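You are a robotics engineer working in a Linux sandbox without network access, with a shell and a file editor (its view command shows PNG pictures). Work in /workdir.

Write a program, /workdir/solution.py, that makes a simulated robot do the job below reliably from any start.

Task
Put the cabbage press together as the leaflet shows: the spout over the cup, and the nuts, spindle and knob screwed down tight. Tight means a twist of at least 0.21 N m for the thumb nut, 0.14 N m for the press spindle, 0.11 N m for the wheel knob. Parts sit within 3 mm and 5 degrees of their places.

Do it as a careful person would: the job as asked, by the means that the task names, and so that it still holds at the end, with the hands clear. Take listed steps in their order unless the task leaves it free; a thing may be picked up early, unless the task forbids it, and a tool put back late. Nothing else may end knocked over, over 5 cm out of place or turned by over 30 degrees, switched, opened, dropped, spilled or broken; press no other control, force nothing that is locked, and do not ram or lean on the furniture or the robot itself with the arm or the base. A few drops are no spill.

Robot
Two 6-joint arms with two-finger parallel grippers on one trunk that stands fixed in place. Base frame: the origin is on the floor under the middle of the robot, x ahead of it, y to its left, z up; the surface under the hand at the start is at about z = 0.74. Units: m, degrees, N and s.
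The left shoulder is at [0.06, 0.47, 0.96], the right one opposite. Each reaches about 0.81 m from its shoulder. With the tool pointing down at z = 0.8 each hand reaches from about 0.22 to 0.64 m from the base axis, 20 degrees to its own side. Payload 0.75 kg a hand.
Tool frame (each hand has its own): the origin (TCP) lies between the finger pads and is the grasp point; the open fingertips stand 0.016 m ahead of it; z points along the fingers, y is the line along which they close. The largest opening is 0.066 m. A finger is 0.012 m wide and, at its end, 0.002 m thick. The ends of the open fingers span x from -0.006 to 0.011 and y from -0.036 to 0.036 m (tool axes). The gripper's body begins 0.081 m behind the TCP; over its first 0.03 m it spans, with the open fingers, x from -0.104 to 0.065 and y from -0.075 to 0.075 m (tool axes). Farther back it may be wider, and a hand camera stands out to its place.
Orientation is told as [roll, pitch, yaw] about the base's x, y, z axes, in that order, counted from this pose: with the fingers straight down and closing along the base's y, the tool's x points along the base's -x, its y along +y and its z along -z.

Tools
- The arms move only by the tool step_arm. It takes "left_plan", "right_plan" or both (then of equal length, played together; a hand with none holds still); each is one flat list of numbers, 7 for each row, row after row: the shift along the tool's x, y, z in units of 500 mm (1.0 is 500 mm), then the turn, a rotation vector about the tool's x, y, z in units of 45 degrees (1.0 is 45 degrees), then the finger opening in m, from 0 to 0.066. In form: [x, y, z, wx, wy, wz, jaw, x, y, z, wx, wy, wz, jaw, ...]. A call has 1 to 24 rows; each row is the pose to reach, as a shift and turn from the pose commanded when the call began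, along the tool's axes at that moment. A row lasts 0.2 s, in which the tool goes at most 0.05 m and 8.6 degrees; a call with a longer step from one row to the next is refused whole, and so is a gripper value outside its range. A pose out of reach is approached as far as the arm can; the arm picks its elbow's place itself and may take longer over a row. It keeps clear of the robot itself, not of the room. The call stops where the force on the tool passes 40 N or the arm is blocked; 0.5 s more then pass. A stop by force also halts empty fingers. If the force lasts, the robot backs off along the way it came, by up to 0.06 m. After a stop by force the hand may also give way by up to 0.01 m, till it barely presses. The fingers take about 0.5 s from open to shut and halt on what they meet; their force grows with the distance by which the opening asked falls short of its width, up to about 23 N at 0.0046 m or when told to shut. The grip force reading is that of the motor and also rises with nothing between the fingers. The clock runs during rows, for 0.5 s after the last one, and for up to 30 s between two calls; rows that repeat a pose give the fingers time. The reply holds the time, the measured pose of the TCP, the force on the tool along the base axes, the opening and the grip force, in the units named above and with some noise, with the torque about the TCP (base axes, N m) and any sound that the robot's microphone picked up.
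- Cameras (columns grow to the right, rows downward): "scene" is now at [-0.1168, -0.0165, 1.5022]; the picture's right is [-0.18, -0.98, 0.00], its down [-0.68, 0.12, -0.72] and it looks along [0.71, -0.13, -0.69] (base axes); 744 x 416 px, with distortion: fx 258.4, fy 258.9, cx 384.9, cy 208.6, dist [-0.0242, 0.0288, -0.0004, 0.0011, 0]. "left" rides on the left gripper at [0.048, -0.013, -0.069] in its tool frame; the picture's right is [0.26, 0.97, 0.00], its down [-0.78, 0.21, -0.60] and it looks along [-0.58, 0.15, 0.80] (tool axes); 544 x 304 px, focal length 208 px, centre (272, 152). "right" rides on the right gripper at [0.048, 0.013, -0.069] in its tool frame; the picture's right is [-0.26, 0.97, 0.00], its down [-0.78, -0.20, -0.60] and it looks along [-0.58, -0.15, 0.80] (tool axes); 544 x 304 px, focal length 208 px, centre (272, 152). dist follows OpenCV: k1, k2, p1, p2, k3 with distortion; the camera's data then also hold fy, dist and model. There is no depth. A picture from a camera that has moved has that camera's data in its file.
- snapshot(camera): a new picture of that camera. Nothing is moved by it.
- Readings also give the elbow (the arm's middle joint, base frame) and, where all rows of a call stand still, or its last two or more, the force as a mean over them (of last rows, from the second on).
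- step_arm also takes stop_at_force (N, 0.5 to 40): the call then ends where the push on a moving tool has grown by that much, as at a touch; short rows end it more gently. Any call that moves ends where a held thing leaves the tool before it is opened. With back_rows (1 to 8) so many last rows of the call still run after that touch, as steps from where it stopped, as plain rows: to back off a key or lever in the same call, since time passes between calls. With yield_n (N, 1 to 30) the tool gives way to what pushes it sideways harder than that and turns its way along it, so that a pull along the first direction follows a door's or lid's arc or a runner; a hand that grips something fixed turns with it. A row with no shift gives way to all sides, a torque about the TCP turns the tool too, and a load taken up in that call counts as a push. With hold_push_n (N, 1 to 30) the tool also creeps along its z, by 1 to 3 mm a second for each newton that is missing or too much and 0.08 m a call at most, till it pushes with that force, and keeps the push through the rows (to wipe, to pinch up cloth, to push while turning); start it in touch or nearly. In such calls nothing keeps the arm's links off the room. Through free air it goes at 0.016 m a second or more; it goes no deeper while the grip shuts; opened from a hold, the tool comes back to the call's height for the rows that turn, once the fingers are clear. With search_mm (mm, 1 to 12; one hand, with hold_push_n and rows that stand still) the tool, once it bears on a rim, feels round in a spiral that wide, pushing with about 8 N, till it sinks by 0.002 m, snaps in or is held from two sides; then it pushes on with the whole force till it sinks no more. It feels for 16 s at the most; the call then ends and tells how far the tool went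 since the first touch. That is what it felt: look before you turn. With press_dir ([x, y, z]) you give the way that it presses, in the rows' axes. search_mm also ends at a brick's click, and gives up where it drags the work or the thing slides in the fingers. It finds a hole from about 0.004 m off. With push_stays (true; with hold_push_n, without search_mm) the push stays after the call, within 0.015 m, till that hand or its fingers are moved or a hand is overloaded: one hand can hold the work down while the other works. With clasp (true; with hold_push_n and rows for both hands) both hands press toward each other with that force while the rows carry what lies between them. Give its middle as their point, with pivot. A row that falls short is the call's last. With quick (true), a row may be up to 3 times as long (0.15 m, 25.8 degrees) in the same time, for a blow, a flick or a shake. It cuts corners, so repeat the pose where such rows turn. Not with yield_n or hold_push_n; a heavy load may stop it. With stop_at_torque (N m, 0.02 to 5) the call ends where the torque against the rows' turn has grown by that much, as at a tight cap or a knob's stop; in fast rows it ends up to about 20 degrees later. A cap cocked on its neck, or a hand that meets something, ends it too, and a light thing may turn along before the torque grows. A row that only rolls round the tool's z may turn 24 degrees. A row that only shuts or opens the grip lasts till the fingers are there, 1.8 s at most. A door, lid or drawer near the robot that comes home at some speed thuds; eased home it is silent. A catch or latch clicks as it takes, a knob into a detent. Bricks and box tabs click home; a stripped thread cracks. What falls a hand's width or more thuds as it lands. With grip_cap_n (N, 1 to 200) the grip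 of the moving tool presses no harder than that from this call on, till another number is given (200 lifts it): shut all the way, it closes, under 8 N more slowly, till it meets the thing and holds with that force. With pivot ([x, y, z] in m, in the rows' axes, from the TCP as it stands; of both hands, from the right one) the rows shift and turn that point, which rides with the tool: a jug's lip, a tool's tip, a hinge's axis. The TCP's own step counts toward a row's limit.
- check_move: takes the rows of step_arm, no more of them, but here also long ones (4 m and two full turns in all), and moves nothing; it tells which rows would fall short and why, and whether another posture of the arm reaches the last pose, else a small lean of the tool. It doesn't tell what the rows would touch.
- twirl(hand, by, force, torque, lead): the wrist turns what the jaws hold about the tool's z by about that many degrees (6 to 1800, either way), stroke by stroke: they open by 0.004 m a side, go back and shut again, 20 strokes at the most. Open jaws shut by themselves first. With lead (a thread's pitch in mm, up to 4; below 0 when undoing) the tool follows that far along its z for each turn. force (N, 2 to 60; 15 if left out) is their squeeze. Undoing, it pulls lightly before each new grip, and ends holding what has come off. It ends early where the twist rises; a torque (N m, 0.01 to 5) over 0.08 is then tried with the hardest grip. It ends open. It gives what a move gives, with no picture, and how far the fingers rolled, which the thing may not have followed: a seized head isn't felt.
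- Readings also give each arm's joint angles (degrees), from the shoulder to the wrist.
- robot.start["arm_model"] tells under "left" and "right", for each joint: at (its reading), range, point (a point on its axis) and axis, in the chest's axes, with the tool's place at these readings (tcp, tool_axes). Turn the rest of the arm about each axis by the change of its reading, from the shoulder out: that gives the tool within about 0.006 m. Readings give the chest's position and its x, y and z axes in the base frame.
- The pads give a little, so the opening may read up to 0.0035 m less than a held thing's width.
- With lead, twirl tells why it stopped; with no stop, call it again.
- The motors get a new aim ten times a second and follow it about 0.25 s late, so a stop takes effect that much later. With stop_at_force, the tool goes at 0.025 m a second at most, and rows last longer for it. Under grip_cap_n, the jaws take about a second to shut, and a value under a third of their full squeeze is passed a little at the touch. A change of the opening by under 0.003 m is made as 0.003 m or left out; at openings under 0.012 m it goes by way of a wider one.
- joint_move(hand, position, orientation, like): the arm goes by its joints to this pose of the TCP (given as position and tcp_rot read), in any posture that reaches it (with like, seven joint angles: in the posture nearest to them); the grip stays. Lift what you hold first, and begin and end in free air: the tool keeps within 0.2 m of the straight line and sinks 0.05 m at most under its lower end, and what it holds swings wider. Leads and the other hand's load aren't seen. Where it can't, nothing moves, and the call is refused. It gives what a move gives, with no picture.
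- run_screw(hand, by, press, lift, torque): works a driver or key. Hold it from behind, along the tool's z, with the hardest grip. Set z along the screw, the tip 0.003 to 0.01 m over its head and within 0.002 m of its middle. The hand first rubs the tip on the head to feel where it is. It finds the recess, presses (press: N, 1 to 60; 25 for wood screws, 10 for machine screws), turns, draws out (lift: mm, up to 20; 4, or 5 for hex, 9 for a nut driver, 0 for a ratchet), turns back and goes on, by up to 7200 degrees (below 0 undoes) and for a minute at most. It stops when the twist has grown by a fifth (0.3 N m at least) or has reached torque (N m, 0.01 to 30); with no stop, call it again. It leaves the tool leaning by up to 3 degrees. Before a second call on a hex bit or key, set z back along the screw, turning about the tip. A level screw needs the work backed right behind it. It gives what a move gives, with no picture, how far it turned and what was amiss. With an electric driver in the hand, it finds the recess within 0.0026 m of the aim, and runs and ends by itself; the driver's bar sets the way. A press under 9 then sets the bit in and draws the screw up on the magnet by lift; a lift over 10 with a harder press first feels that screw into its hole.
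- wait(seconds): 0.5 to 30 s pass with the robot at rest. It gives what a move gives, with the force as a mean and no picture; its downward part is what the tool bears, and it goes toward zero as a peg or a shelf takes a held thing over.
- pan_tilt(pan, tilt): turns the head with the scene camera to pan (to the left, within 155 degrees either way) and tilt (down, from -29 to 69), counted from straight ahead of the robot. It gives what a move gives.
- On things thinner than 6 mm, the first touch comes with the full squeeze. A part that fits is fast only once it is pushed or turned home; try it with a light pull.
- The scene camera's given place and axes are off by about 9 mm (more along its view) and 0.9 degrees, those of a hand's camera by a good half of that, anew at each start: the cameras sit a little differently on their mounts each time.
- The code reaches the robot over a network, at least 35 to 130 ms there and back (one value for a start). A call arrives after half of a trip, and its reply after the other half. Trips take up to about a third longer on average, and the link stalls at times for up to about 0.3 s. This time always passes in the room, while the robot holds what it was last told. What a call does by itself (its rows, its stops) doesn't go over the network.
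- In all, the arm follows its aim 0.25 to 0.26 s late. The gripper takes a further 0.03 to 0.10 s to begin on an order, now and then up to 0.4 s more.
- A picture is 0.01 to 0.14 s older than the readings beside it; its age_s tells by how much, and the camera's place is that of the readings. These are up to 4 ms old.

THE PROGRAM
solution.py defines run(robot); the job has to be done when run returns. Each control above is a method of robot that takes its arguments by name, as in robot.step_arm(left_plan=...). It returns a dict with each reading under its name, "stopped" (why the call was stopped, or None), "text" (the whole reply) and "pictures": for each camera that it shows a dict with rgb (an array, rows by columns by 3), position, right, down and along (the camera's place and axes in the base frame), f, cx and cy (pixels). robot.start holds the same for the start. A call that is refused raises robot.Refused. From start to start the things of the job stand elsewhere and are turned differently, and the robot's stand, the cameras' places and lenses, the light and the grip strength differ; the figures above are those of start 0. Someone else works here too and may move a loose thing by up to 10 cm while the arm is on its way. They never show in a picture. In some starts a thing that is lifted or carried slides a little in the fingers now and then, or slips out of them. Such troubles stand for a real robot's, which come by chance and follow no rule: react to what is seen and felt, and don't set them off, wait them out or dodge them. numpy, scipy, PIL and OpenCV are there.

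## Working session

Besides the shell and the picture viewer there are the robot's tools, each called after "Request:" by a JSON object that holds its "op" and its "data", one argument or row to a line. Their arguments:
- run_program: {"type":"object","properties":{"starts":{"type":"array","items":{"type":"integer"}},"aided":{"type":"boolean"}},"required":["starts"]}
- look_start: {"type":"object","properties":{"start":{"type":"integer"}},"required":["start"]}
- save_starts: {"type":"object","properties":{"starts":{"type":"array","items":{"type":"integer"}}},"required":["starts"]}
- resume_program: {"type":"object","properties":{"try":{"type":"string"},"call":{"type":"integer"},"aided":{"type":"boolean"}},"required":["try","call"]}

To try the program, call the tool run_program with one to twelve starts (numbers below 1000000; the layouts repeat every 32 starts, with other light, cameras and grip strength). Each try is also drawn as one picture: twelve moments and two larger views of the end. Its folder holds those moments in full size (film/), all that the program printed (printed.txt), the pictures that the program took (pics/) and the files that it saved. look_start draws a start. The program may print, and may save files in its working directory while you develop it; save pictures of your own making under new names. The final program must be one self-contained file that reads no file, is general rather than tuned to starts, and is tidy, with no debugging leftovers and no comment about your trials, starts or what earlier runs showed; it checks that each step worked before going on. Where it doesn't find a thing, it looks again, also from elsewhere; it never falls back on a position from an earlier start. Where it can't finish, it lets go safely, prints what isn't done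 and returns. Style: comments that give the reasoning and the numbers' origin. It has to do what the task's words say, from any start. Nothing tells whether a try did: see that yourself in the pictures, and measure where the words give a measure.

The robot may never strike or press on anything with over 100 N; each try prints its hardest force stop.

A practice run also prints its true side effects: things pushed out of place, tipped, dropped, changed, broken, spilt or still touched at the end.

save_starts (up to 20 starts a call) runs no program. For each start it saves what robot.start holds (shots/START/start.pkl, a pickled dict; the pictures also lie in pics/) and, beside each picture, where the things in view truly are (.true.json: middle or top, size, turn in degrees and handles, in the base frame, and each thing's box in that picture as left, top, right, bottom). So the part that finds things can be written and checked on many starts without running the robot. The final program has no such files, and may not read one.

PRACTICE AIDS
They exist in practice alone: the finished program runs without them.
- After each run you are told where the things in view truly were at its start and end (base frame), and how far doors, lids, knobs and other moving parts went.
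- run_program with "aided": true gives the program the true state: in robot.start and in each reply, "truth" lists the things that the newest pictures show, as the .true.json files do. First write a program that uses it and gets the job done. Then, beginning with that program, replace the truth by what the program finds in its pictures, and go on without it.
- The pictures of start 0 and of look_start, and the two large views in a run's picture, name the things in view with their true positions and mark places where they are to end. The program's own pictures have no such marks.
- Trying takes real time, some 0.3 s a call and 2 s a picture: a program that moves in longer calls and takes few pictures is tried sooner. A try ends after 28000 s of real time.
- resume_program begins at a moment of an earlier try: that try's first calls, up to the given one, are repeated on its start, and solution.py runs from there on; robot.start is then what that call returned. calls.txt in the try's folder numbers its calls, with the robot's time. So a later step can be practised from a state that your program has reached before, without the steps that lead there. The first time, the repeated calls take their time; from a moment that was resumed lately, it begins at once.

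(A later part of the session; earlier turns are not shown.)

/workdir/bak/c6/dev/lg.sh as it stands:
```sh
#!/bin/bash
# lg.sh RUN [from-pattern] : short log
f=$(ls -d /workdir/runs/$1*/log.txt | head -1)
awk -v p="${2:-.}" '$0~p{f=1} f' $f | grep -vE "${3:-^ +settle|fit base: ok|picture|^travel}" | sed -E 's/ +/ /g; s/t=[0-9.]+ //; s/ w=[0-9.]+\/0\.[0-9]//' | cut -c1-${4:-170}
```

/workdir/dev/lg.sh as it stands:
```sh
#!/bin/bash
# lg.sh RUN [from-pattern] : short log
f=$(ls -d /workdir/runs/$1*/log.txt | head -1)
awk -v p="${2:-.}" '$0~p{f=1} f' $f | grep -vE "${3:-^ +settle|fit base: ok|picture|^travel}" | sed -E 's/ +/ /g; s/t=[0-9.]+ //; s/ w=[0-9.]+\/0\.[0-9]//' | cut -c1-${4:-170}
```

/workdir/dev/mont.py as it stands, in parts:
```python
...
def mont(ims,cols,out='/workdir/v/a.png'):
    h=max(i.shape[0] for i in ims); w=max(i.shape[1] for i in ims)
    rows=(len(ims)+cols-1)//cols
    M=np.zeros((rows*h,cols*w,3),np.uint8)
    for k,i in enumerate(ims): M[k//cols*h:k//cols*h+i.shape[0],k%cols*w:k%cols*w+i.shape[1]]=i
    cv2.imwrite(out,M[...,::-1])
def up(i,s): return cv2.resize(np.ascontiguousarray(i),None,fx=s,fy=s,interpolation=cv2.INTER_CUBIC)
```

```bash
cd /workdir; for s in 103 111 106 117; do echo "=== $s"; grep -E "ACTION|SEATED|SLID|TROUBLE|in hand" runs/054_start$s/log.txt | sed -E 's/ +/ /g; s/array//g' | cut -c1-170; done
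```

```text
=== 103
ACTION put cup ('left', np.float64(0.3), ([0.371, 0.112, 0.754]), 'tilt', 0) t 70.2
 in hand [-0.1 0.2 -0.7 -0.1 0.4 -0.3]
 SEATED? cup [ 0.1 -0.9 0.1] 0.6 0.0
ACTION put pan ('left', np.float64(0.3), ([0.448, 0.112, 0.78 ]), 'tilt', 0) t 100.1
 in hand [-2. 0.7 -1. 0.1 -1.3 -0.2]
 SEATED? pan [-0. 1. 0.7] 0.3 0.2
ACTION put basket ('left', np.float64(-0.0), ([0.449, 0.111, 0.79 ]), 'tilt', 0) t 124.1
 in hand [ 3.2 -0. 0. 0.1 -0.3 -1.5]
 SEATED? basket [ 0.8 0.3 -0.2] 0.1 0.0
ACTION put plunger ('left', np.float64(0.0), ([0.449, 0.111, 0.795]), 'tilt', 10) t 155.3
 in hand [-0.7 0.1 -1.3 -0. 0.3 0.2]
 SEATED? plunger [ 0.3 -2.6 0.7] 0.8 0.0
ACTION put sleeve right ('right', np.float64(1.0), ([0.45 , 0.026, 0.754]), 'tilt', 30) t 181.8
 in hand [ 0.8 0.6 -1.9 -0.2 0.3 0.5]
 SEATED? sleeve right [ 0.5 -0.5 -0.2] 0.1 0.0
ACTION put sleeve left ('left', np.float64(2.3), ([0.449, 0.196, 0.754]), 'tilt', 40) t 219.2
 in hand [ 3.6 0.2 -2.4 -0.3 2.8 -0.5]
 SEATED? sleeve left [ 1.2 0.8 -0.2] 0.7 0.0
ACTION put beam ('left', np.float64(3.0), ([0.449, 0.111, 0.875]), 'tilt', 40) t 271.0
 in hand [-0. 0.4 0. -0.5 -0.4 -0.4]
 SEATED? beam [ 0.1 -1.7 0.2] 0.4 0.1
ACTION slide base [0.393 0.06 0.74 ] t 326.6
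 SLID {'left': ([-16.6, -10.2, -0. ]), 'right': ([ 0.7, -7. , -0. ])} {'left': ([-5.919, -5.382, -0.049]), 'right': ([-5.926, -5.375, -0.03 ])}
 SLID {'left': ([-15.4, -9.9, -0. ]), 'right': ([ 1.2, -6.5, -0. ])} {'left': ([-10.175, -8.006, -0.049]), 'right': ([-5.571, -8.855, -0.03 ])}
 SLID {'left': ([-13.7, -9.2, -0. ]), 'right': ([ 2.1, -5.6, -0. ])} {'left': ([-14.38 , -10.711, -0.049]), 'right': ([ -4.957, -12.116, -0.03 ])}
 SLID {'left': ([-10.7, -8.1, -0. ]), 'right': ([ 3.5, -4.5, -0. ])} {'left': ([-18.536, -13.49 , -0.049]), 'right': ([ -3.909, -14.899, -0.03 ])}
 SLID {'left': ([-7.4, -6.7, -0. ]), 'right': ([ 4.3, -3. , -0. ])} {'left': ([-22.529, -16.498, -0.049]), 'right': ([ -2.162, -17.128, -0.03 ])}
ACTION put nut left ('left', np.float64(0.2), ([0.399, 0.15 , 0.898]), 'tilt', 10) t 361.4
 in hand [ 0.4 -0.1 -1.6 0.1 0.3 -0. ]
TROUBLE the nut left does not go all the way down
=== 111
ACTION put cup ('left', np.float64(0.2), ([0.419, 0.06 , 0.754]), 'tilt', 0) t 68.1
 in hand [-1.2 0.1 -0.3 0.1 -0.7 0.3]
 SEATED? cup [-0.4 -1. 0.1] 0.4 0.0
ACTION put pan ('left', np.float64(0.2), ([0.497, 0.059, 0.78 ]), 'tilt', 0) t 108.5
 in hand [-1.2 -1.4 0.8 1.1 0.3 1. ]
 SEATED? pan [0.1 0.5 0.2] 0.3 0.6
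ACTION put basket ('left', np.float64(-0.0), ([0.497, 0.059, 0.79 ]), 'tilt', 0) t 145.0
 in hand [ 3.5 -0.2 -0.7 0.1 0.3 -1.9]
 SEATED? basket [-0. 0.5 0.4] 0.5 0.0
ACTION put plunger ('left', np.float64(0.7), ([0.497, 0.059, 0.795]), 'tilt', 20) t 176.7
 in hand [-0.9 -0.2 0.7 0.6 -1.3 0.1]
 SEATED? plunger [-0.5 0.7 0. ] 0.5 0.0
ACTION slide base [0.363 0.04 0.74 ] t 204.6
 SLID {'left': ([-10. , -3.2, -0. ]), 'right': ([-7.1, 1.6, -0. ])} {'left': ([-7.918, -1.142, -0.012]), 'right': ([-7.918, -1.145, -0.012])}
 SLID {'left': ([-7.3, -3.2, -0. ]), 'right': ([-5.3, 1.5, -0. ])} {'left': ([-12.68 , -2.664, -0.012]), 'right': ([-11.477, -0.357, -0.012])}
 SLID {'left': ([-5.2, -3. , -0. ]), 'right': ([-3.6, 2.1, -0. ])} {'left': ([-16.349, -4.268, -0.012]), 'right': ([-14.151, 0.394, -0.012])}
 SLID {'left': ([-3. , -2.8, -0. ]), 'right': ([-1.8, 2.3, -0. ])} {'left': ([-18.93 , -5.782, -0.012]), 'right': ([-15.932, 1.422, -0.012])}
 SLID {'left': ([-2.4, -3. , -0. ]), 'right': ([-1.3, 2.2, -0. ])} {'left': ([-20.423, -7.207, -0.012]), 'right': ([-16.844, 2.56 , -0.012])}
ACTION put sleeve right ('right', np.float64(0.1), ([ 0.365, -0.043, 0.754]), 'tilt', 10) t 234.5
 in hand [ 1.9 0.3 2.5 -0.1 0.2 -0.1]
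 SEATED? sleeve right [ 2.6 2.7 -0. ] 2.1 0.0
TROUBLE the sleeve right does not sit right
=== 106
ACTION put cup ('left', np.float64(0.6), ([0.469, 0.01 , 0.754]), 'tilt', 10) t 88.6
 in hand [ 0.1 -0. -1.5 -0. 0.2 -0.1]
 SEATED? cup [-1.6 -0.6 0.9] 0.5 0.0
ACTION relay nut left ('left', np.float64(1.1), ([0.34 , 0.208, 0.74 ]), 'tilt', 0) t 122.5
 in hand [ 0.6 -0.1 -3. -0. 0.5 0.2]
ACTION relay spindle ('right', np.float64(4.3), ([ 0.46 , -0.174, 0.748]), 'tilt', 8) t 147.0
 in hand [ 0.1 -1.2 -1.7 0. 0.1 0.1]
ACTION slide base [0.413 0.05 0.74 ] t 181.2
 SLID {'left': ([-1.6, 5.2, -0. ]), 'right': ([-10. , 6.7, -0. ])} {'left': ([-7.666, 2.287, -0.014]), 'right': ([-7.674, 2.262, -0.016])}
 SLID {'left': ([ 0.6, 4.4, -0. ]), 'right': ([-8. , 6.1, -0. ])} {'left': ([-8.483, 4.877, -0.014]), 'right': ([-11.82 , 5.055, -0.016])}
 SLID {'left': ([ 1.6, 3.8, -0. ]), 'right': ([-7.5, 5.4, -0. ])} {'left': ([-8.2 , 7.093, -0.014]), 'right': ([-15.804, 8.076, -0.016])}
 SLID {'left': ([ 1.7, 3.7, -0. ]), 'right': ([-7.3, 5.3, -0. ])} {'left': ([-7.398, 9.003, -0.014]), 'right': ([-19.547, 10.786, -0.016])}
 SLID {'left': ([ 2.1, 3.1, -0. ]), 'right': ([-6.6, 4.8, -0. ])} {'left': ([-6.535, 10.86 , -0.014]), 'right': ([-23.201, 13.453, -0.016])}
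ACTION put pan ('left', np.float64(0.2), ([0.417, 0.047, 0.78 ]), 'tilt', 0) t 235.5
 in hand [ 6.4 1.6 5.4 -2.1 0.3 2.9]
 SEATED? pan [-0.7 -0.5 1. ] 2.1 2.2
ACTION put basket ('left', np.float64(-0.1), ([0.417, 0.047, 0.79 ]), 'tilt', 0) t 279.1
 in hand [ 5.4 0.7 -0.9 -0.8 0.1 -3.3]
 SEATED? basket [ 1.2 -0.6 0.1] 0.4 0.0
ACTION put plunger ('right', np.float64(0.6), ([0.417, 0.047, 0.795]), 'tilt', 20) t 313.0
 in hand [-0.2 -0.1 -1.6 -0.3 0.3 -0.2]
 SEATED? plunger [-0.1 -1. 0.9] 0.4 0.0
ACTION put sleeve right ('right', np.float64(0.3), ([ 0.421, -0.038, 0.754]), 'tilt', 20) t 355.8
 in hand [-1.3 -0.4 1. 0.2 -0.2 0.4]
 SEATED? sleeve right [ 0.5 -0. -0.4] 0.2 0.0
ACTION put sleeve left ('right', np.float64(2.9), ([0.412, 0.132, 0.754]), 'tilt', 50) t 392.1
 in hand [-1.1 0.6 -2.9 0.1 -0.1 -0.4]
 SEATED? sleeve left [3.4 5.1 1.8] 3.7 0.0
TROUBLE the sleeve left does not sit right
=== 117
ACTION put cup ('left', np.float64(0.2), ([0.42 , 0.06 , 0.754]), 'tilt', 0) t 68.8
 in hand [-0.6 0. -1. 0. -0.6 0.4]
 SEATED? cup [ 0.3 -0.6 0.7] 0.7 0.0
ACTION put pan ('left', np.float64(0.2), ([0.498, 0.06 , 0.78 ]), 'tilt', 0) t 103.4
 in hand [ 0.7 -0.4 1. 0.8 -0.6 -1.3]
 SEATED? pan [0.1 0.5 0.5] 0.3 0.4
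ACTION put basket ('left', np.float64(0.0), ([0.498, 0.06 , 0.79 ]), 'tilt', 0) t 131.6
 in hand [ 4.6 0.4 0.6 -0.3 0.1 -3. ]
 SEATED? basket [0.1 0.3 0.9] 0.1 0.0
ACTION put plunger ('left', np.float64(0.4), ([0.498, 0.059, 0.795]), 'tilt', 20) t 171.1
 in hand [ 1.4 -0.4 -0.3 0.6 0.1 -0.1]
 SEATED? plunger [-0.2 -0.4 0.7] 0.6 0.0
ACTION relay nut left ('left', np.float64(0.8), ([0.38 , 0.227, 0.74 ]), 'tilt', 0) t 205.2
 in hand [-0.4 -0. -2.4 -0.1 0.7 -0.4]
ACTION slide base [0.363 0.03 0.74 ] t 225.5
 SLID {'left': ([-10.9, -3.8, -0. ]), 'right': ([-2.9, -0.6, 0. ])} {'left': ([-7.82 , -1.686, -0.013]), 'right': ([-7.821, -1.684, -0.008])}
 SLID {'left': ([-7.7, -3.8, -0. ]), 'right': ([-0.9, -0.6, -0. ])} {'left': ([-12.536, -3.347, -0.013]), 'right': ([-9.294, -1.985, -0.008])}
 SLID {'left': ([-5.7, -3.9, -0. ]), 'right': ([ 0.3, -0.4, -0. ])} {'left': ([-16.404, -5.255, -0.013]), 'right': ([-9.763, -2.27 , -0.008])}
 SLID {'left': ([-4.4, -4.1, -0. ]), 'right': ([ 1.1, -0.2, -0. ])} {'left': ([-19.274, -7.203, -0.013]), 'right': ([-9.635, -2.473, -0.008])}
 SLID {'left': ([-3.1, -4.1, -0. ]), 'right': ([ 1.6, -0.1, -0. ])} {'left': ([-21.496, -9.242, -0.013]), 'right': ([-9.108, -2.596, -0.008])}
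ACTION put sleeve right ('right', np.float64(0.0), ([ 0.359, -0.053, 0.754]), 'tilt', 10) t 256.2
 in hand [ 1.9 -1.6 -1.2 1.3 1.2 -0.2]
TROUBLE the sleeve right does not go all the way down
```

```bash
cd /workdir; bash dev/lg.sh 054_start117 "ACTION put sleeve" "picture|^travel|fit (base|cup|pan|basket|plunger): (ok|out)|TRUTH column sleeve .0.57" 200 | sed 's/array//g' | tail -62
```

```text
 AT sleeve right [ 1.7 1.9 20.4] lean [0. 0.5]
 TRUTH column sleeve [0.358, -0.052, 0.814] yaw -99.0 tilt 1 [0.754, 0.875] 
 #225 R n=3 p=[362.6 -50. 881.8] F=[-5.4, -5.9, 16.3] w=17.9/33.0 
 #226 R n=3 p=[362.6 -50. 881.8] F=[-7.4, -10.3, 13.1] w=17.9/32.4 
 DOWN sleeve right [ 3.8 6.2 20. ] wanted 16.0
 #227 R n=13 p=[362.3 -51. 881.6] F=[-1.6, -2.4, 5.7] w=17.9/33.2 
 DOWN sleeve right [ 2.5 4.2 19.8] wanted 16.0
 #228 R n=13 p=[362.2 -51.1 881.6] F=[-4.3, -6.6, 5.8] w=17.9/33.1 
 DOWN sleeve right [ 2.2 3.9 19.8] wanted 16.0
 #229 R n=13 p=[362.5 -50.8 881.6] F=[0.4, 0.9, 6.0] w=17.9/33.0 
 fit sleeve right: ok q=0.63 n=99 sur=0 step=[ 0.3 -0.4 -0.1 -0.2 -0.2 -0.1]
 fit sleeve right: ok q=1.06 n=47 sur=1 step=[-0.3 -0.1 0.1 0.1 -0.1 0. ]
 AT sleeve right [ 2.4 3.5 19.8] lean [-0.3 -0.2]
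 TRUTH column sleeve [0.358, -0.052, 0.814] yaw -98.0 tilt 1 [0.754, 0.875] 
 #232 R n=2 p=[362.6 -50.3 881.4] F=[-3.8, -6.4, 17.1] w=17.9/33.5 
 #233 R n=3 p=[362.5 -50.2 881.4] F=[-7.4, -10.3, 11.9] w=17.9/33.3 
 DOWN sleeve right [ 3.5 5.4 19.6] wanted 15.6
 #234 R n=13 p=[362.1 -51.2 881.6] F=[0.3, -0.7, 5.9] w=17.9/33.0 
 DOWN sleeve right [ 2.7 3.5 19.8] wanted 15.6
 #235 R n=13 p=[362.3 -51. 881.6] F=[-3.6, -4.8, 4.3] w=17.9/33.3 
 DOWN sleeve right [ 2.7 3.5 19.8] wanted 15.6
 #236 R n=13 p=[362.2 -51.2 881.5] F=[-0.4, -1.9, 5.5] w=17.9/33.6 
 fit sleeve right: ok q=0.72 n=101 sur=2 step=[-0.9 -2.1 -0.3 -1. 0.3 0.1]
 fit sleeve right: ok q=1.05 n=46 sur=0 step=[-0.2 -0.1 0.1 0.1 0. -0.1]
 AT sleeve right [ 1.3 0.8 19.6] lean [0. 0.8]
 TRUTH column sleeve [0.358, -0.052, 0.814] yaw -98.0 tilt 1 [0.754, 0.875] 
 #239 R n=2 p=[362.7 -50.1 881.1] F=[-1.7, -2.7, 16.7] w=17.9/33.1 
 #240 R n=3 p=[362.7 -50. 881. ] F=[-10.3, -15.5, 13.9] w=17.9/32.7 
 DOWN sleeve right [ 3.5 5.7 19. ] wanted 15.1
 #241 R n=13 p=[362.7 -50.8 881. ] F=[-1.7, -2.8, 6.0] w=17.9/33.3 
 DOWN sleeve right [ 2.6 4. 19.1] wanted 15.1
 #242 R n=13 p=[362.6 -50.9 881. ] F=[-4.2, -6.8, 4.7] w=17.9/33.2 
 DOWN sleeve right [ 2.2 3.3 19.1] wanted 15.1
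 #243 R n=13 p=[362.6 -51. 881. ] F=[-4.2, -5.5, 4.7] w=17.8/33.4 
 fit sleeve right: ok q=0.65 n=98 sur=0 step=[-0. -0.6 -0.1 -0.5 0.1 -0.1]
 fit sleeve right: ok q=1.10 n=45 sur=1 step=[-0.1 -0.1 0.3 0.2 -0.1 0. ]
 AT sleeve right [ 1.7 2.2 19.3] lean [-0. 0.2]
 TRUTH column sleeve [0.358, -0.052, 0.814] yaw -98.0 tilt 1 [0.754, 0.875] 
 #246 R n=2 p=[362.9 -50. 880.7] F=[-0.9, -2.0, 16.1] w=17.9/32.6 
 #247 R n=3 p=[362.9 -50. 880.6] F=[-6.0, -9.7, 12.6] w=17.9/33.0 
 DOWN sleeve right [ 3.7 5.3 18.9] wanted 15.0
 #248 R n=13 p=[362.7 -50.8 880.5] F=[-4.0, -5.5, 4.7] w=17.8/33.3 
 DOWN sleeve right [ 3.1 3.6 18.8] wanted 15.0
 #249 R n=13 p=[362.6 -51. 880.5] F=[-2.9, -3.8, 6.1] w=17.8/33.0 
 DOWN sleeve right [ 2.7 3. 18.7] wanted 15.0
 #250 R n=13 p=[362.8 -50.8 880.5] F=[-2.5, -4.4, 7.1] w=17.8/32.6 
 fit sleeve right: ok q=0.67 n=97 sur=1 step=[-0.7 -0.3 -0.1 -0.3 0.6 -0. ]
 fit sleeve right: ok q=1.03 n=44 sur=1 step=[-0.2 -0.1 0.3 0.2 -0.1 -0. ]
 AT sleeve right [ 1.8 2.4 19. ] lean [-0. 0.]
 TRUTH column sleeve [0.358, -0.052, 0.814] yaw -98.0 tilt 1 [0.754, 0.875] 
 #253 R n=7 p=[364.7 -47.4 876.7] F=[-10.9, -16.5, 19.5] w=18.1/33.0 
 DOWN sleeve right [ 4.7 7.1 15.1] wanted 0.0
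 #254 R n=13 p=[363.7 -48.1 876.2] F=[-1.0, -2.1, 3.5] w=17.9/33.4 
 DOWN sleeve right [ 3. 5.3 14.6] wanted 0.0
 #255 R n=13 p=[363.9 -47.9 876.2] F=[-1.9, -2.4, 3.4] w=17.8/33.2 
 DOWN sleeve right [ 2.8 5. 14.6] wanted 0.0
 #256 R n=13 p=[364.5 -47.7 875.9] F=[-1.8, -3.7, 2.5] w=17.8/33.4 
 fit sleeve right: ok q=0.69 n=98 sur=0 step=[-0.2 -0.4 -0.1 -0.3 0.2 -0. ]
 fit sleeve right: ok q=0.92 n=43 sur=0 step=[-0.1 -0.1 0.1 0.1 -0. -0. ]
 AT sleeve right [ 2.8 4.2 14.2] lean [0.4 0.7]
 TRUTH column sleeve [0.358, -0.053, 0.814] yaw -98.0 tilt 1 [0.754, 0.875] 
TROUBLE the sleeve right does not go all the way down
```

```bash
cd /workdir; bash dev/lg.sh 054_start117 "ACTION put sleeve" "^travel|fit (base|cup|pan|basket|plunger): (ok|out)|TRUTH column sleeve .0.57" 160 | sed 's/array//g' | head -58; python3 dev/show.py 054_start117 207 211 212 222
```

```text
ACTION put sleeve right ('right', np.float64(0.0), ([ 0.359, -0.053, 0.754]), 'tilt', 10) t 256.2
 #186 R n=24 p=[ 563.3 -207.4 897.6] F=[-12.6, -8.1, -1.5] 
 #187 picture right
 fit sleeve right: ok q=0.65 n=104 sur=0 step=[ 0.1 -0.1 0. -0.2 -0.1 -0. ]
 settle right [ 1.3 1.4 -17.8] 0.5 [-0. -0.3 0.3 -0. -0.2] [0.7 1. 0.9 1.7 1.1]
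 #188 R n=2 p=[ 565.1 -207.5 880.2] F=[1.7, 0.4, 3.4] 
 settle right [-0.5 1.5 -0.4] 0.2 [ 0. -0.3 0.4 0.1 -0.3] [0.8 1. 0.9 1.4 1.4]
 #189 R n=1 p=[ 565.7 -205.7 880.1] F=[6.7, 3.1, 1.7] 
 settle right [-1.2 -0.4 -0.3] 0.5 [ 0. -0.3 0.4 0.1 -0. ] [0.8 1. 0.9 1.4 1.1]
 #190 picture right
 fit sleeve right: ok q=0.66 n=113 sur=0 step=[-0.1 -0.2 0.2 -0.2 -0. -0. ]
 settle right [ 0.2 0.6 -20. ] 0.5 [ 0. -0.3 0.4 0.1 -0. ] [0.8 1. 0.9 1.4 1.1]
 #191 R n=2 p=[ 564.5 -205.7 859.5] F=[1.4, 1.4, 3.0] 
 settle right [1.4 0.7 0.4] 0.2 [ 0. -0.1 0.1 0.1 0.1] [0.8 1.1 0.8 1.4 0.9]
 #192 R n=1 p=[ 564.6 -205.2 859.4] F=[-6.4, -2.7, -0.2] 
 settle right [1.3 0.1 0.5] 0.2 [ 0. -0.1 0.1 0.1 0. ] [0.8 1.1 0.8 1.4 1. ]
 #193 picture right
 fit sleeve right: ok q=0.71 n=122 sur=2 step=[-0.3 -0.4 0.7 -0.1 0.1 0. ]
 #194 R n=1 p=[ 565.1 -204.5 858.8] F=[0.9, 0.7, 1.2] w=19.1/32.6 
 #195 R n=4 p=[ 565.9 -204.3 900.5] F=[1.9, 0.0, -6.2] w=19.0/32.8 
 #196 picture right
 fit sleeve right: ok q=0.38 n=109 sur=3 step=[-1.3 -1.5 -0.3 -1.6 -0. 0.1]
 in hand [ 1.9 -1.6 -1.2 1.3 1.2 -0.2]
 #197 R n=11 p=[ 358.5 -54.3 1041. ] F=[8.4, 13.4, 3.2] w=19.0/32.9 
 #198 L n=19 p=[380.6 26.7 992.2] F=[-8.6, 8.6, -2.0] 
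 #199 picture right
 fit sleeve right: ok q=0.65 n=112 sur=3 step=[-2.1 -0.6 0. 0. 1.1 -0. ]
 #200 picture left
 fit sleeve right: ok q=1.17 n=49 sur=1 step=[ 0.5 -0.1 -0.4 0.1 0.3 0. ]
 AT sleeve right [ -4.2 -0.5 179.8] lean [ 1.2 -0.2]
 TRUTH column sleeve [0.354, -0.054, 0.974] yaw -82.0 tilt 2 [0.913, 1.035] 
 settle right [ 4.2 0.5 -14.8] 1.2 [-0. 0. -0.1 0.1 0.1] [0.8 1. 0.7 1.4 1.2]
 #201 R n=2 p=[ 361. -54.7 1028.8] F=[9.0, 12.0, 3.3] w=19.0/32.9 
 settle right [-1.2 0.4 -2.5] 0.5 [ 0.1 0.2 -0.1 -0. 0.1] [0.9 1. 0.7 1.7 1.2]
 #202 picture right
 fit sleeve right: ok q=0.64 n=112 sur=0 step=[-0.2 -0.2 0.1 -0. 0.1 -0. ]
 #203 picture left
 fit sleeve right: ok q=1.26 n=53 sur=2 step=[ 0.4 -0.1 0.1 0.1 -0. 0.1]
 AT sleeve right [ 0.9 -0.4 167.6] lean [-0.1 -0.3]
 TRUTH column sleeve [0.358, -0.054, 0.961] yaw -81.0 tilt 2 [0.9, 1.022] 
 settle right [-0.9 0.4 -9.6] 0.5 [ 0.1 0.2 -0.1 -0. 0.1] [0.9 1. 0.7 1.7 1.2]
 #204 R n=1 p=[ 360.9 -53. 1016.9] F=[1.7, 1.4, 3.1] w=19.0/33.0 
 settle right [-0.5 -0.2 2.3] 0.5 [ 0.1 -0. 0. 0.1 0.1] [0.9 0.9 0.7 1.3 1.2]
 #205 R n=3 p=[ 361.5 -51.8 1005.4] F=[-4.4, -7.6, -1.9] w=19.0/32.5 
 DOWN sleeve right [ 0.1 -0.5 144.1] wanted 149.0
 #206 picture right
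 fit sleeve right: ok q=0.63 n=115 sur=2 step=[-0.8 -1. 0.1 -0.9 0.7 0. ]
 #207 picture left
 fit sleeve right: ok q=1.48 n=64 sur=1 step=[ 0.3 -0.1 -0.1 0.1 0.1 -0.1]
 AT sleeve right [ -0.6 -1.6 144.2] lean [1.2 2. ]
 TRUTH column sleeve [0.358, -0.053, 0.937] yaw -82.0 tilt 0 [0.877, 0.998] 
 #208 R n=5 p=[360.6 -53.9 972. ] F=[7.4, 11.5, 0.8] w=19.0/33.3 
 #209 R n=5 p=[361.8 -52.3 944.4] F=[1.5, -0.2, 6.5] w=18.9/33.3 
 #210 R n=5 p=[362.7 -49.9 930.7] F=[-4.7, -7.8, 15.7] w=17.8/32.7 
 #211 R n=3 p=[362.8 -49.7 930.5] F=[-6.0, -7.8, 10.7] w=17.8/33.0 
 DOWN sleeve right [ 5.6 9.1 69.5] wanted 65.7
 #212 R n=13 p=[361.7 -51.5 931.8] F=[0.5, 0.4, 4.3] w=17.8/33.0 
 DOWN sleeve right [ 3.3 6.1 70.7] wanted 65.7Traceback (most recent call last):
  File "/workdir/dev/show.py", line 19, in <module>
    w,cam,shot,_=load(a[0],n)
                 ~~~~^^^^^^^^
  File "/workdir/dev/show.py", line 8, in load
    d=rundir(run); w,cam,shot,truth=pickle.load(open(f'{d}/w/{n}.pkl','rb')); w.cov=w.cov.astype(float)
                                                ~~~~^^^^^^^^^^^^^^^^^^^^^^^
FileNotFoundError: [Errno 2] No such file or directory: '/workdir/runs/054_start117/w/211.pkl'
```

```bash
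cd /workdir; python3 dev/show.py 054_start117 193 196 202 203
```

```text
(no output)
```

View /workdir/v/a.png

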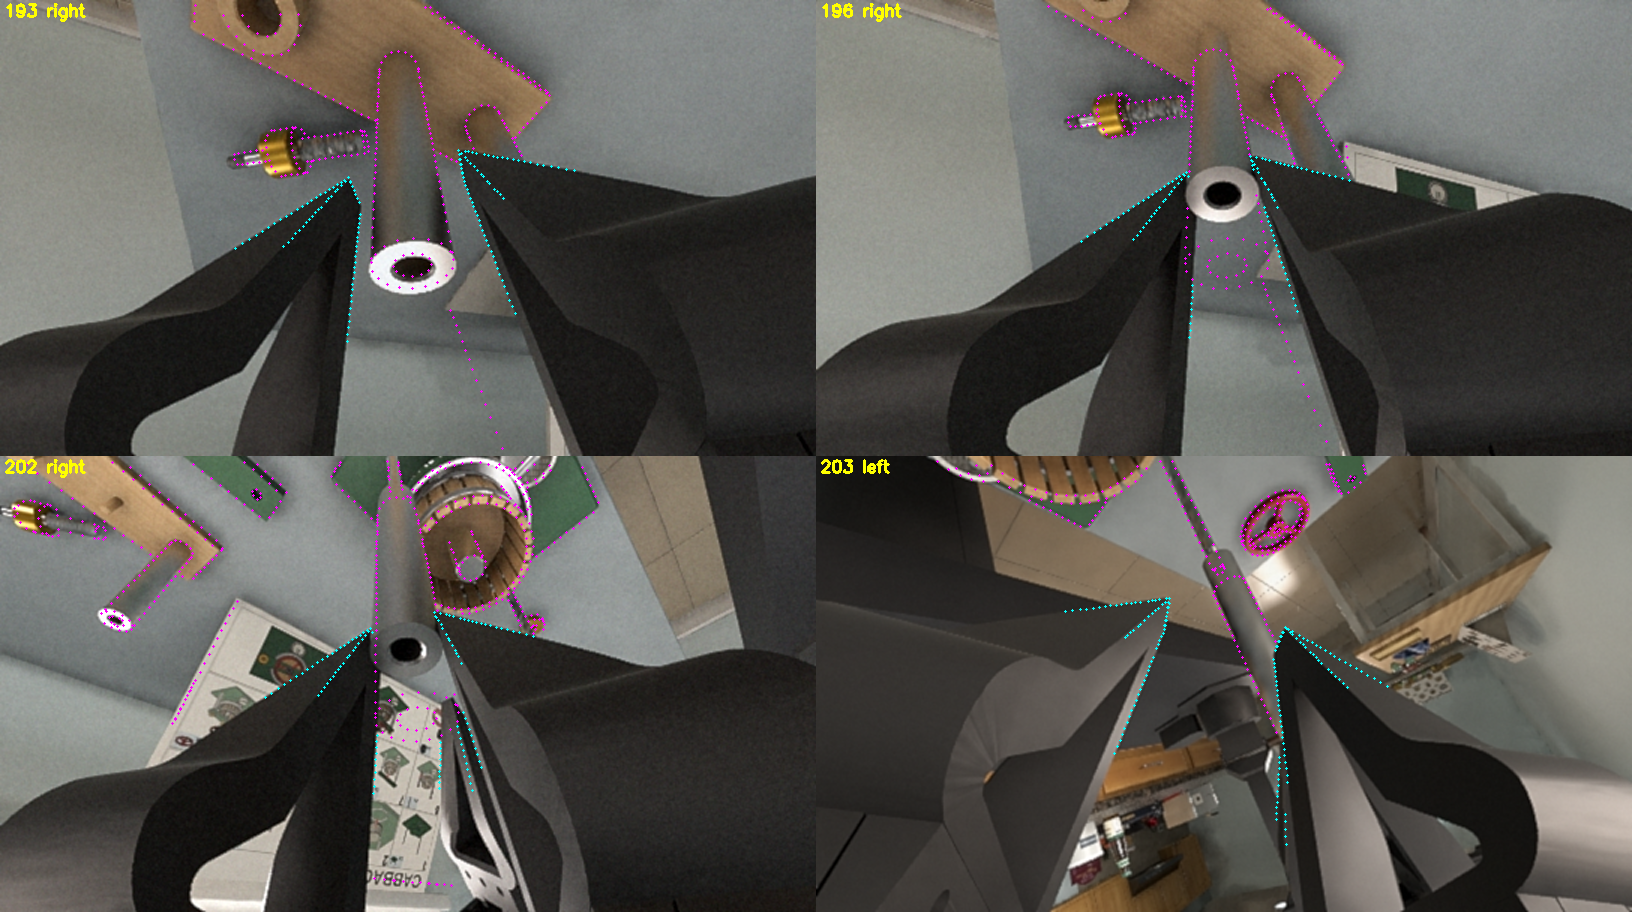

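```bash
cd /workdir; bash dev/lg.sh 054_start103 "ACTION put nut" "picture|^travel|fit (base|cup|pan|basket|plunger|sleeve.*|beam): (ok|out)|TRUTH thumb nut .0.24|settle" 160 | sed 's/array//g' | tail -32; echo; bash dev/lg.sh 054_start99 "ACTION put cup" "xxx" 160; grep -n "fit cup" runs/054_start99/log.txt | cut -c1-100; grep -E "ROLL|w=(6|7|8)\.[0-9]/" runs/054_start1*/log.txt | grep -oE "start[0-9]+|w=[678]\.[0-9]/[0-9.]+" | tr '\n' ' ' | cut -c1-600
```

```text
 #277 L n=2 p=[563.3 135.5 759.1] F=[0.2, 0.0, 2.7] 
 fit nut left: ok q=0.82 n=120 sur=3 step=[-0.2 0.3 0.7 -0.1 0. -0. ]
 #279 L n=1 p=[562.7 134.6 757.8] F=[1.8, -1.2, 5.8] w=28.1/30.8 
 #280 L n=4 p=[559. 135.9 790.3] F=[1.5, -0.4, -6.1] w=28.1/31.0 
 fit nut left: ok q=0.79 n=113 sur=0 step=[-0.1 0.2 0.3 0.1 0.1 -0. ]
 in hand [ 0.4 -0.1 -1.6 0.1 0.3 -0. ]
 #282 L n=13 p=[396.7 152.1 948.9] F=[8.3, -7.1, -0.5] w=28.1/31.7 
 fit sleeve left: NO q=0.00 n=32 sur=0 step=[ 0. -0. 0. -0. 0. -0.]
 fit nut left: ok q=0.79 n=114 sur=1 step=[ 0.1 0.1 -0.1 0.3 0. 0. ]
 AT nut left [-2.2 1. 33.6] lean [ 0. -0.8]
 TRUTH thumb nut [0.393, 0.151, 0.938] yaw -4.0 tilt 0 [0.93, 0.945] 
 #284 L n=2 p=[398.4 149.9 939.2] F=[0.5, -0.5, 3.1] w=28.1/30.9 
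 fit sleeve left: NO q=0.01 n=35 sur=0 step=[ 0. -0. 0. -0. 0. -0.]
 fit nut left: ok q=0.80 n=112 sur=0 step=[ 0.1 -0.1 -0.1 -0. -0.1 0. ]
 AT nut left [-0.3 -1.4 23.5] lean [-0.4 -0.1]
 TRUTH thumb nut [0.395, 0.148, 0.927] yaw -4.0 tilt 1 [0.919, 0.935] 
 #286 L n=1 p=[399.2 150.8 931.2] F=[0.5, -0.6, 3.4] w=28.1/30.8 
 #287 L n=4 p=[398.6 150.9 917.6] F=[-1.6, 0.6, 5.2] w=28.1/30.9 
 DOWN nut left [-0.7 -0. 1.6] wanted 5.0
 fit sleeve left: NO q=0.15 n=44 sur=0 step=[-0. -0. 0. 0. -0.1 0. ]
 fit nut left: ok q=0.73 n=112 sur=1 step=[ 0.1 0.2 0.1 0. -0.6 0. ]
 AT nut left [-0.7 0.2 2. ] lean [ 0.7 -1. ]
 TRUTH thumb nut [0.395, 0.149, 0.906] yaw -4.0 tilt 0 [0.898, 0.913] 
 #289 L n=2 p=[398.7 150.8 918. ] F=[-6.7, 6.7, 8.8] w=28.1/31.0 
 DOWN nut left [-0.5 0.2 2.1] wanted 0.0
 #290 L n=13 p=[398.8 150.8 917.8] F=[-8.7, 7.9, 8.1] w=28.1/31.0 
 DOWN nut left [-0.6 0.1 1.9] wanted 0.0
 fit sleeve left: NO q=0.12 n=43 sur=0 step=[-0. 0. 0. -0. -0.1 0. ]
 fit nut left: ok q=0.74 n=114 sur=1 step=[ 0.1 0.1 0.3 -0.5 -0.2 0. ]
 AT nut left [-0.6 0.3 2.3] lean [ 1.2 -0.8]
 TRUTH thumb nut [0.395, 0.149, 0.906] yaw -4.0 tilt 0 [0.898, 0.913] 
TROUBLE the nut left does not go all the way down

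ACTION put cup ('left', np.float64(0.6), array([0.469, 0.01 , 0.754]), 'tilt', 10) t 73.9
travel left [0.366 0.115 0.806] spare 5.6 rows 13
 #46 L n=12 p=[366. 116.9 805.4] F=[-5.8, 8.0, 2.2] 
 #47 picture left
 fit cup: NO q=0.01 n=166 sur=0 step=[-0.1 0. -0. -0. 0. -0. ]
TROUBLE the cup is not where it was
19:        fit cup: out of sight
36:        fit cup: out of sight
53:        fit cup: out of sight
70:        fit cup: out of sight
86:        fit cup: out of sight
101:        fit cup: ok  q=0.44 n=68 sur=0 step=[ 0.2  0.7 -0.1  0.   0.  -0. ]
117:        fit cup: out of sight
138:        fit cup: out of sight
155:        fit cup: out of sight
173:        fit cup: ok  q=0.57 n=54 sur=0 step=[-0.1 -0.   0.  -0.  -0.   0. ]
191:        fit cup: ok  q=0.73 n=69 sur=0 step=[ 0.   0.2  0.3  0.1  0.1 -0. ]
207:        fit cup: out of sight
222:        fit cup: ok  q=0.57 n=40 sur=0 step=[ 0.1  0.1  0.  -0.   0.  -0. ]
238:        fit cup: ok  q=0.54 n=39 sur=0 step=[-0.1 -0.1 -0.  -0.  -0.   0. ]
262:        fit cup: NO  q=0.01 n=166 sur=0 step=[-0.1  0.  -0.  -0.   0.  -0. ]
start106 w=7.6/30.9 w=7.8/31.6 start106 w=7.8/31.3 w=7.8/31.0 start106 w=7.8/30.9 w=7.8/31.1 start106 w=7.8/30.9 w=7.8/31.5 start106 w=7.8/30.6 w=7.8/31.1 start106 w=7.8/30.7 w=7.8/31.1 start106 w=7.8/31.3 w=7.8/30.9 start106 w=7.8/30.7 w=7.8/31.0 start106 w=7.8/30.3 w=7.8/31.0 start111 w=7.7/32.7 w=7.7/33.2 start111 w=7.7/33.4 w=7.7/32.5 start111 w=7.7/33.4 w=7.7/33.0 start111 w=7.7/32.8 w=7.7/32.5 start111 w=7.7/33.5 w=7.7/33.1 start111 w=7.7/32.7 w=7.7/33.2 start111 w=7.7/32.9 w=7.7/33.0 start111 w=7.7/32.9 w=7.7/32.7 start117 w=7.7/33.0 w=7.7/33.2 start117 w=7.8/32.6 w=7.8/33.7 start117 w=
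```

```bash
cd /workdir; for s in 96 99 103 106 111 117; do grep -m1 "picture scene" runs/054_start$s/log.txt; done; grep "picture" runs/054_start106/log.txt | head -20 | tr -d ' \n'; cat dev/mont.py dev/t2.py dev/lay.py; python3 - <<'E'
import sys; sys.path[:0]=['/workdir/dev']
from mont import *
import cv2
ims=[up(cv2.imread(f'/workdir/runs/054_start{s}/w/6.png')[...,::-1][60:330,150:600].copy(),1.8) for s in (96,99,103,106,111,117)]
mont(ims,2)
E
```

```text
      #6 picture scene
      #6 picture scene
      #6 picture scene
      #6 picture scene
      #6 picture scene
      #6 picture scene
#6picturescene#7pictureleft#8pictureright#11pictureleft#13pictureleft#16pictureleft#18pictureleft#21pictureleft#23pictureleft#25pictureleft#29pictureright#31pictureright#34pictureright#37pictureright#39pictureright#41pictureright#43pictureright#45pictureright#47pictureright#49pictureleftimport sys,pickle,cv2,numpy as np
def snaps(run):
    L=pickle.load(open(f'/workdir/runs/{run}/log.pkl','rb'))
    return [(w,r['pictures'][w[1]],r) for w,r,c in L if w[0]=='snap']
def mont(ims,cols,out='/workdir/v/a.png'):
    h=max(i.shape[0] for i in ims); w=max(i.shape[1] for i in ims)
    rows=(len(ims)+cols-1)//cols
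    M=np.zeros((rows*h,cols*w,3),np.uint8)
    for k,i in enumerate(ims): M[k//cols*h:k//cols*h+i.shape[0],k%cols*w:k%cols*w+i.shape[1]]=i
    cv2.imwrite(out,M[...,::-1])
def up(i,s): return cv2.resize(np.ascontiguousarray(i),None,fx=s,fy=s,interpolation=cv2.INTER_CUBIC)
import sys; sys.path[:0]=['/workdir/dev','/workdir/src']
from f_sight import *
from proto import balance,drawe,mont,up
import geo,pickle,time
NAMES={'press base':'base','juice cup':'cup','juice pan':'pan','slatted press basket':'basket','press plunger':'plunger','column sleeve':'sleeve','cross beam':'beam','hand wheel':'wheel','thumb nut':'nut','wheel knob':'knob','peg board':'board','press spindle':'spindle'}
def tpose(t):
    n=t['name']; x,y,z=t['centre']; a=t['yaw']*DEG
    if n=='press base': return standing(x,y,a+np.pi/2)@pose((0.026,0,0))
    if n=='juice pan': return standing(x,y,a)@pose((0,0.0095,0))@pose(axes=turn(-np.pi/2*EZ))
    return standing(x,y,a,t['foot_top_z'][0])
def fill(w,truths,sd=3):
    for t in truths:
        n=NAMES.get(t['name'])
        if n in(None,'spindle'): continue
        if n in('nut','sleeve'): n+=' 2' if n+' 1' in w.poses else ' 1'
        w.add(n,tpose(t),doubt(np.array([sd,sd,.2]),np.array([.1,.1,sd/2])))
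if __name__=='__main__':
  run=sys.argv[1]; L=pickle.load(open(f'runs/{run}/log.pkl','rb')); st=pickle.load(open(f"shots/{int(run.split('start')[1])%32}/start.pkl",'rb'))
  w=World(st); fill(w,geo.truths(run)); t0=time.time()
  for k,(what,r,c) in enumerate(L):
    if 'left_position' in r: w.update(r)
    if what[0]=='snap' and what[1]!='scene' and what[2]!='leaflet':
        p=r['pictures'][what[1]]; pic=Picture(p,balance(p)); o=''
        for n in ['base']+[n for n in w.parts() if n!='base']:
            f=Fit(w,what[1]+' camera',pic,n).run()
            if f.count:
                o+=f' {n[:4]} {f.quality:.2f}/{f.surprise:.0f}'
                if f.quality>0.35: f.absorb()
        if k%8==0 or k<12: print(k,what[1],o)
  print(time.time()-t0)
  for h in HANDS: print(h,(w.offsets[h]/DEG).round(1),(np.sqrt(np.diag(w.cov)[w.rows[h+' offsets']])/DEG).round(2),w.poses[h+' camera'][:3,3]/MM,np.sqrt(np.diag(w.cov)[w.rows[h+' camera']])[:3]/MM)
  w2=World(st); fill(w2,geo.truths(run))
  for n in w.parts(): print(n,(step_between(w2.at(n),w.at(n))/([MM]*3+[DEG]*3))[[0,1,5]].round(1),end='; ')
def merged(*lists):
    out={}
    for l in lists:
        for t in l:
            if t['name'] in NAMES and not any(u['name']==t['name'] and size(np.subtract(u['centre'],t['centre']))<0.01 for u in out.values()): out[len(out)]=t
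    out=list(out.values())
    if not any(t['name']=='peg board' for t in out):
        sl=sorted([t for t in out if t['name']=='column sleeve'],key=lambda t:t['centre'][1]); a=sl[0]['yaw']*DEG
        out.append(dict(name='peg board',centre=np.array(sl[0]['centre'])+0.005*np.array([np.cos(a),np.sin(a),0]),yaw=sl[0]['yaw'],foot_top_z=[0.74]))
    return out
import json,numpy as np,cv2,sys
def things(s):
    th={}
    for c in ['scene','left','right']:
        try: d=json.load(open(f'/workdir/shots/{s}/pics/000_{c}.true.json'))
        except: continue
        for t in d['things']: th[(t['name'],tuple(t['centre']))]=t
    return list(th.values())
if __name__=='__main__':
    S=330; W=int(1.0*S);H=int(0.62*S); M=np.full((H*7,W*5,3),255,np.uint8)
    col={'juice cup':(200,200,0),'juice pan':(120,120,120),'slatted press basket':(40,100,160),'press plunger':(80,160,220),'column sleeve':(0,0,0),'cross beam':(0,140,0),'hand wheel':(0,0,220),'thumb nut':(0,190,230),'press spindle':(255,0,255),'wheel knob':(0,0,0),'press base':(0,140,0),'peg board':(80,160,220),'press leaflet':(255,150,150)}
    for s in range(32):
        im=M[s//5*H:s//5*H+H,s%5*W:s%5*W+W]; P=lambda x,y:(int((0.6-y)*S),int((0.82-x)*S))
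        for sy in(.47,-.47): cv2.circle(im,P(.06,sy),int(.6*S),(255,200,150),1)
        for t in things(s):
            n=t['name']; x,y,z=t['centre']; a=np.radians(t['yaw']); u=np.array([np.cos(a),np.sin(a)]); v=u[::-1]*[-1,1]; c=np.array([x,y]); w,d,h=t['size']
            if n in('cross beam','press base','peg board','press leaflet'): cv2.polylines(im,[np.array([P(*(c+i*u*w/2+j*v*d/2)) for i,j in((1,1),(1,-1),(-1,-1),(-1,1))])],True,col[n],1)
            else: cv2.circle(im,P(x,y),int(w/2*S),col.get(n,(220,220,220)),-1 if w<.05 else 2)
        cv2.putText(im,str(s),(3,14),0,.5,(0,0,0)); cv2.rectangle(im,(0,0),(W-1,H-1),(0,0,0),1)
    cv2.imwrite('/workdir/v/a.png',M)
```

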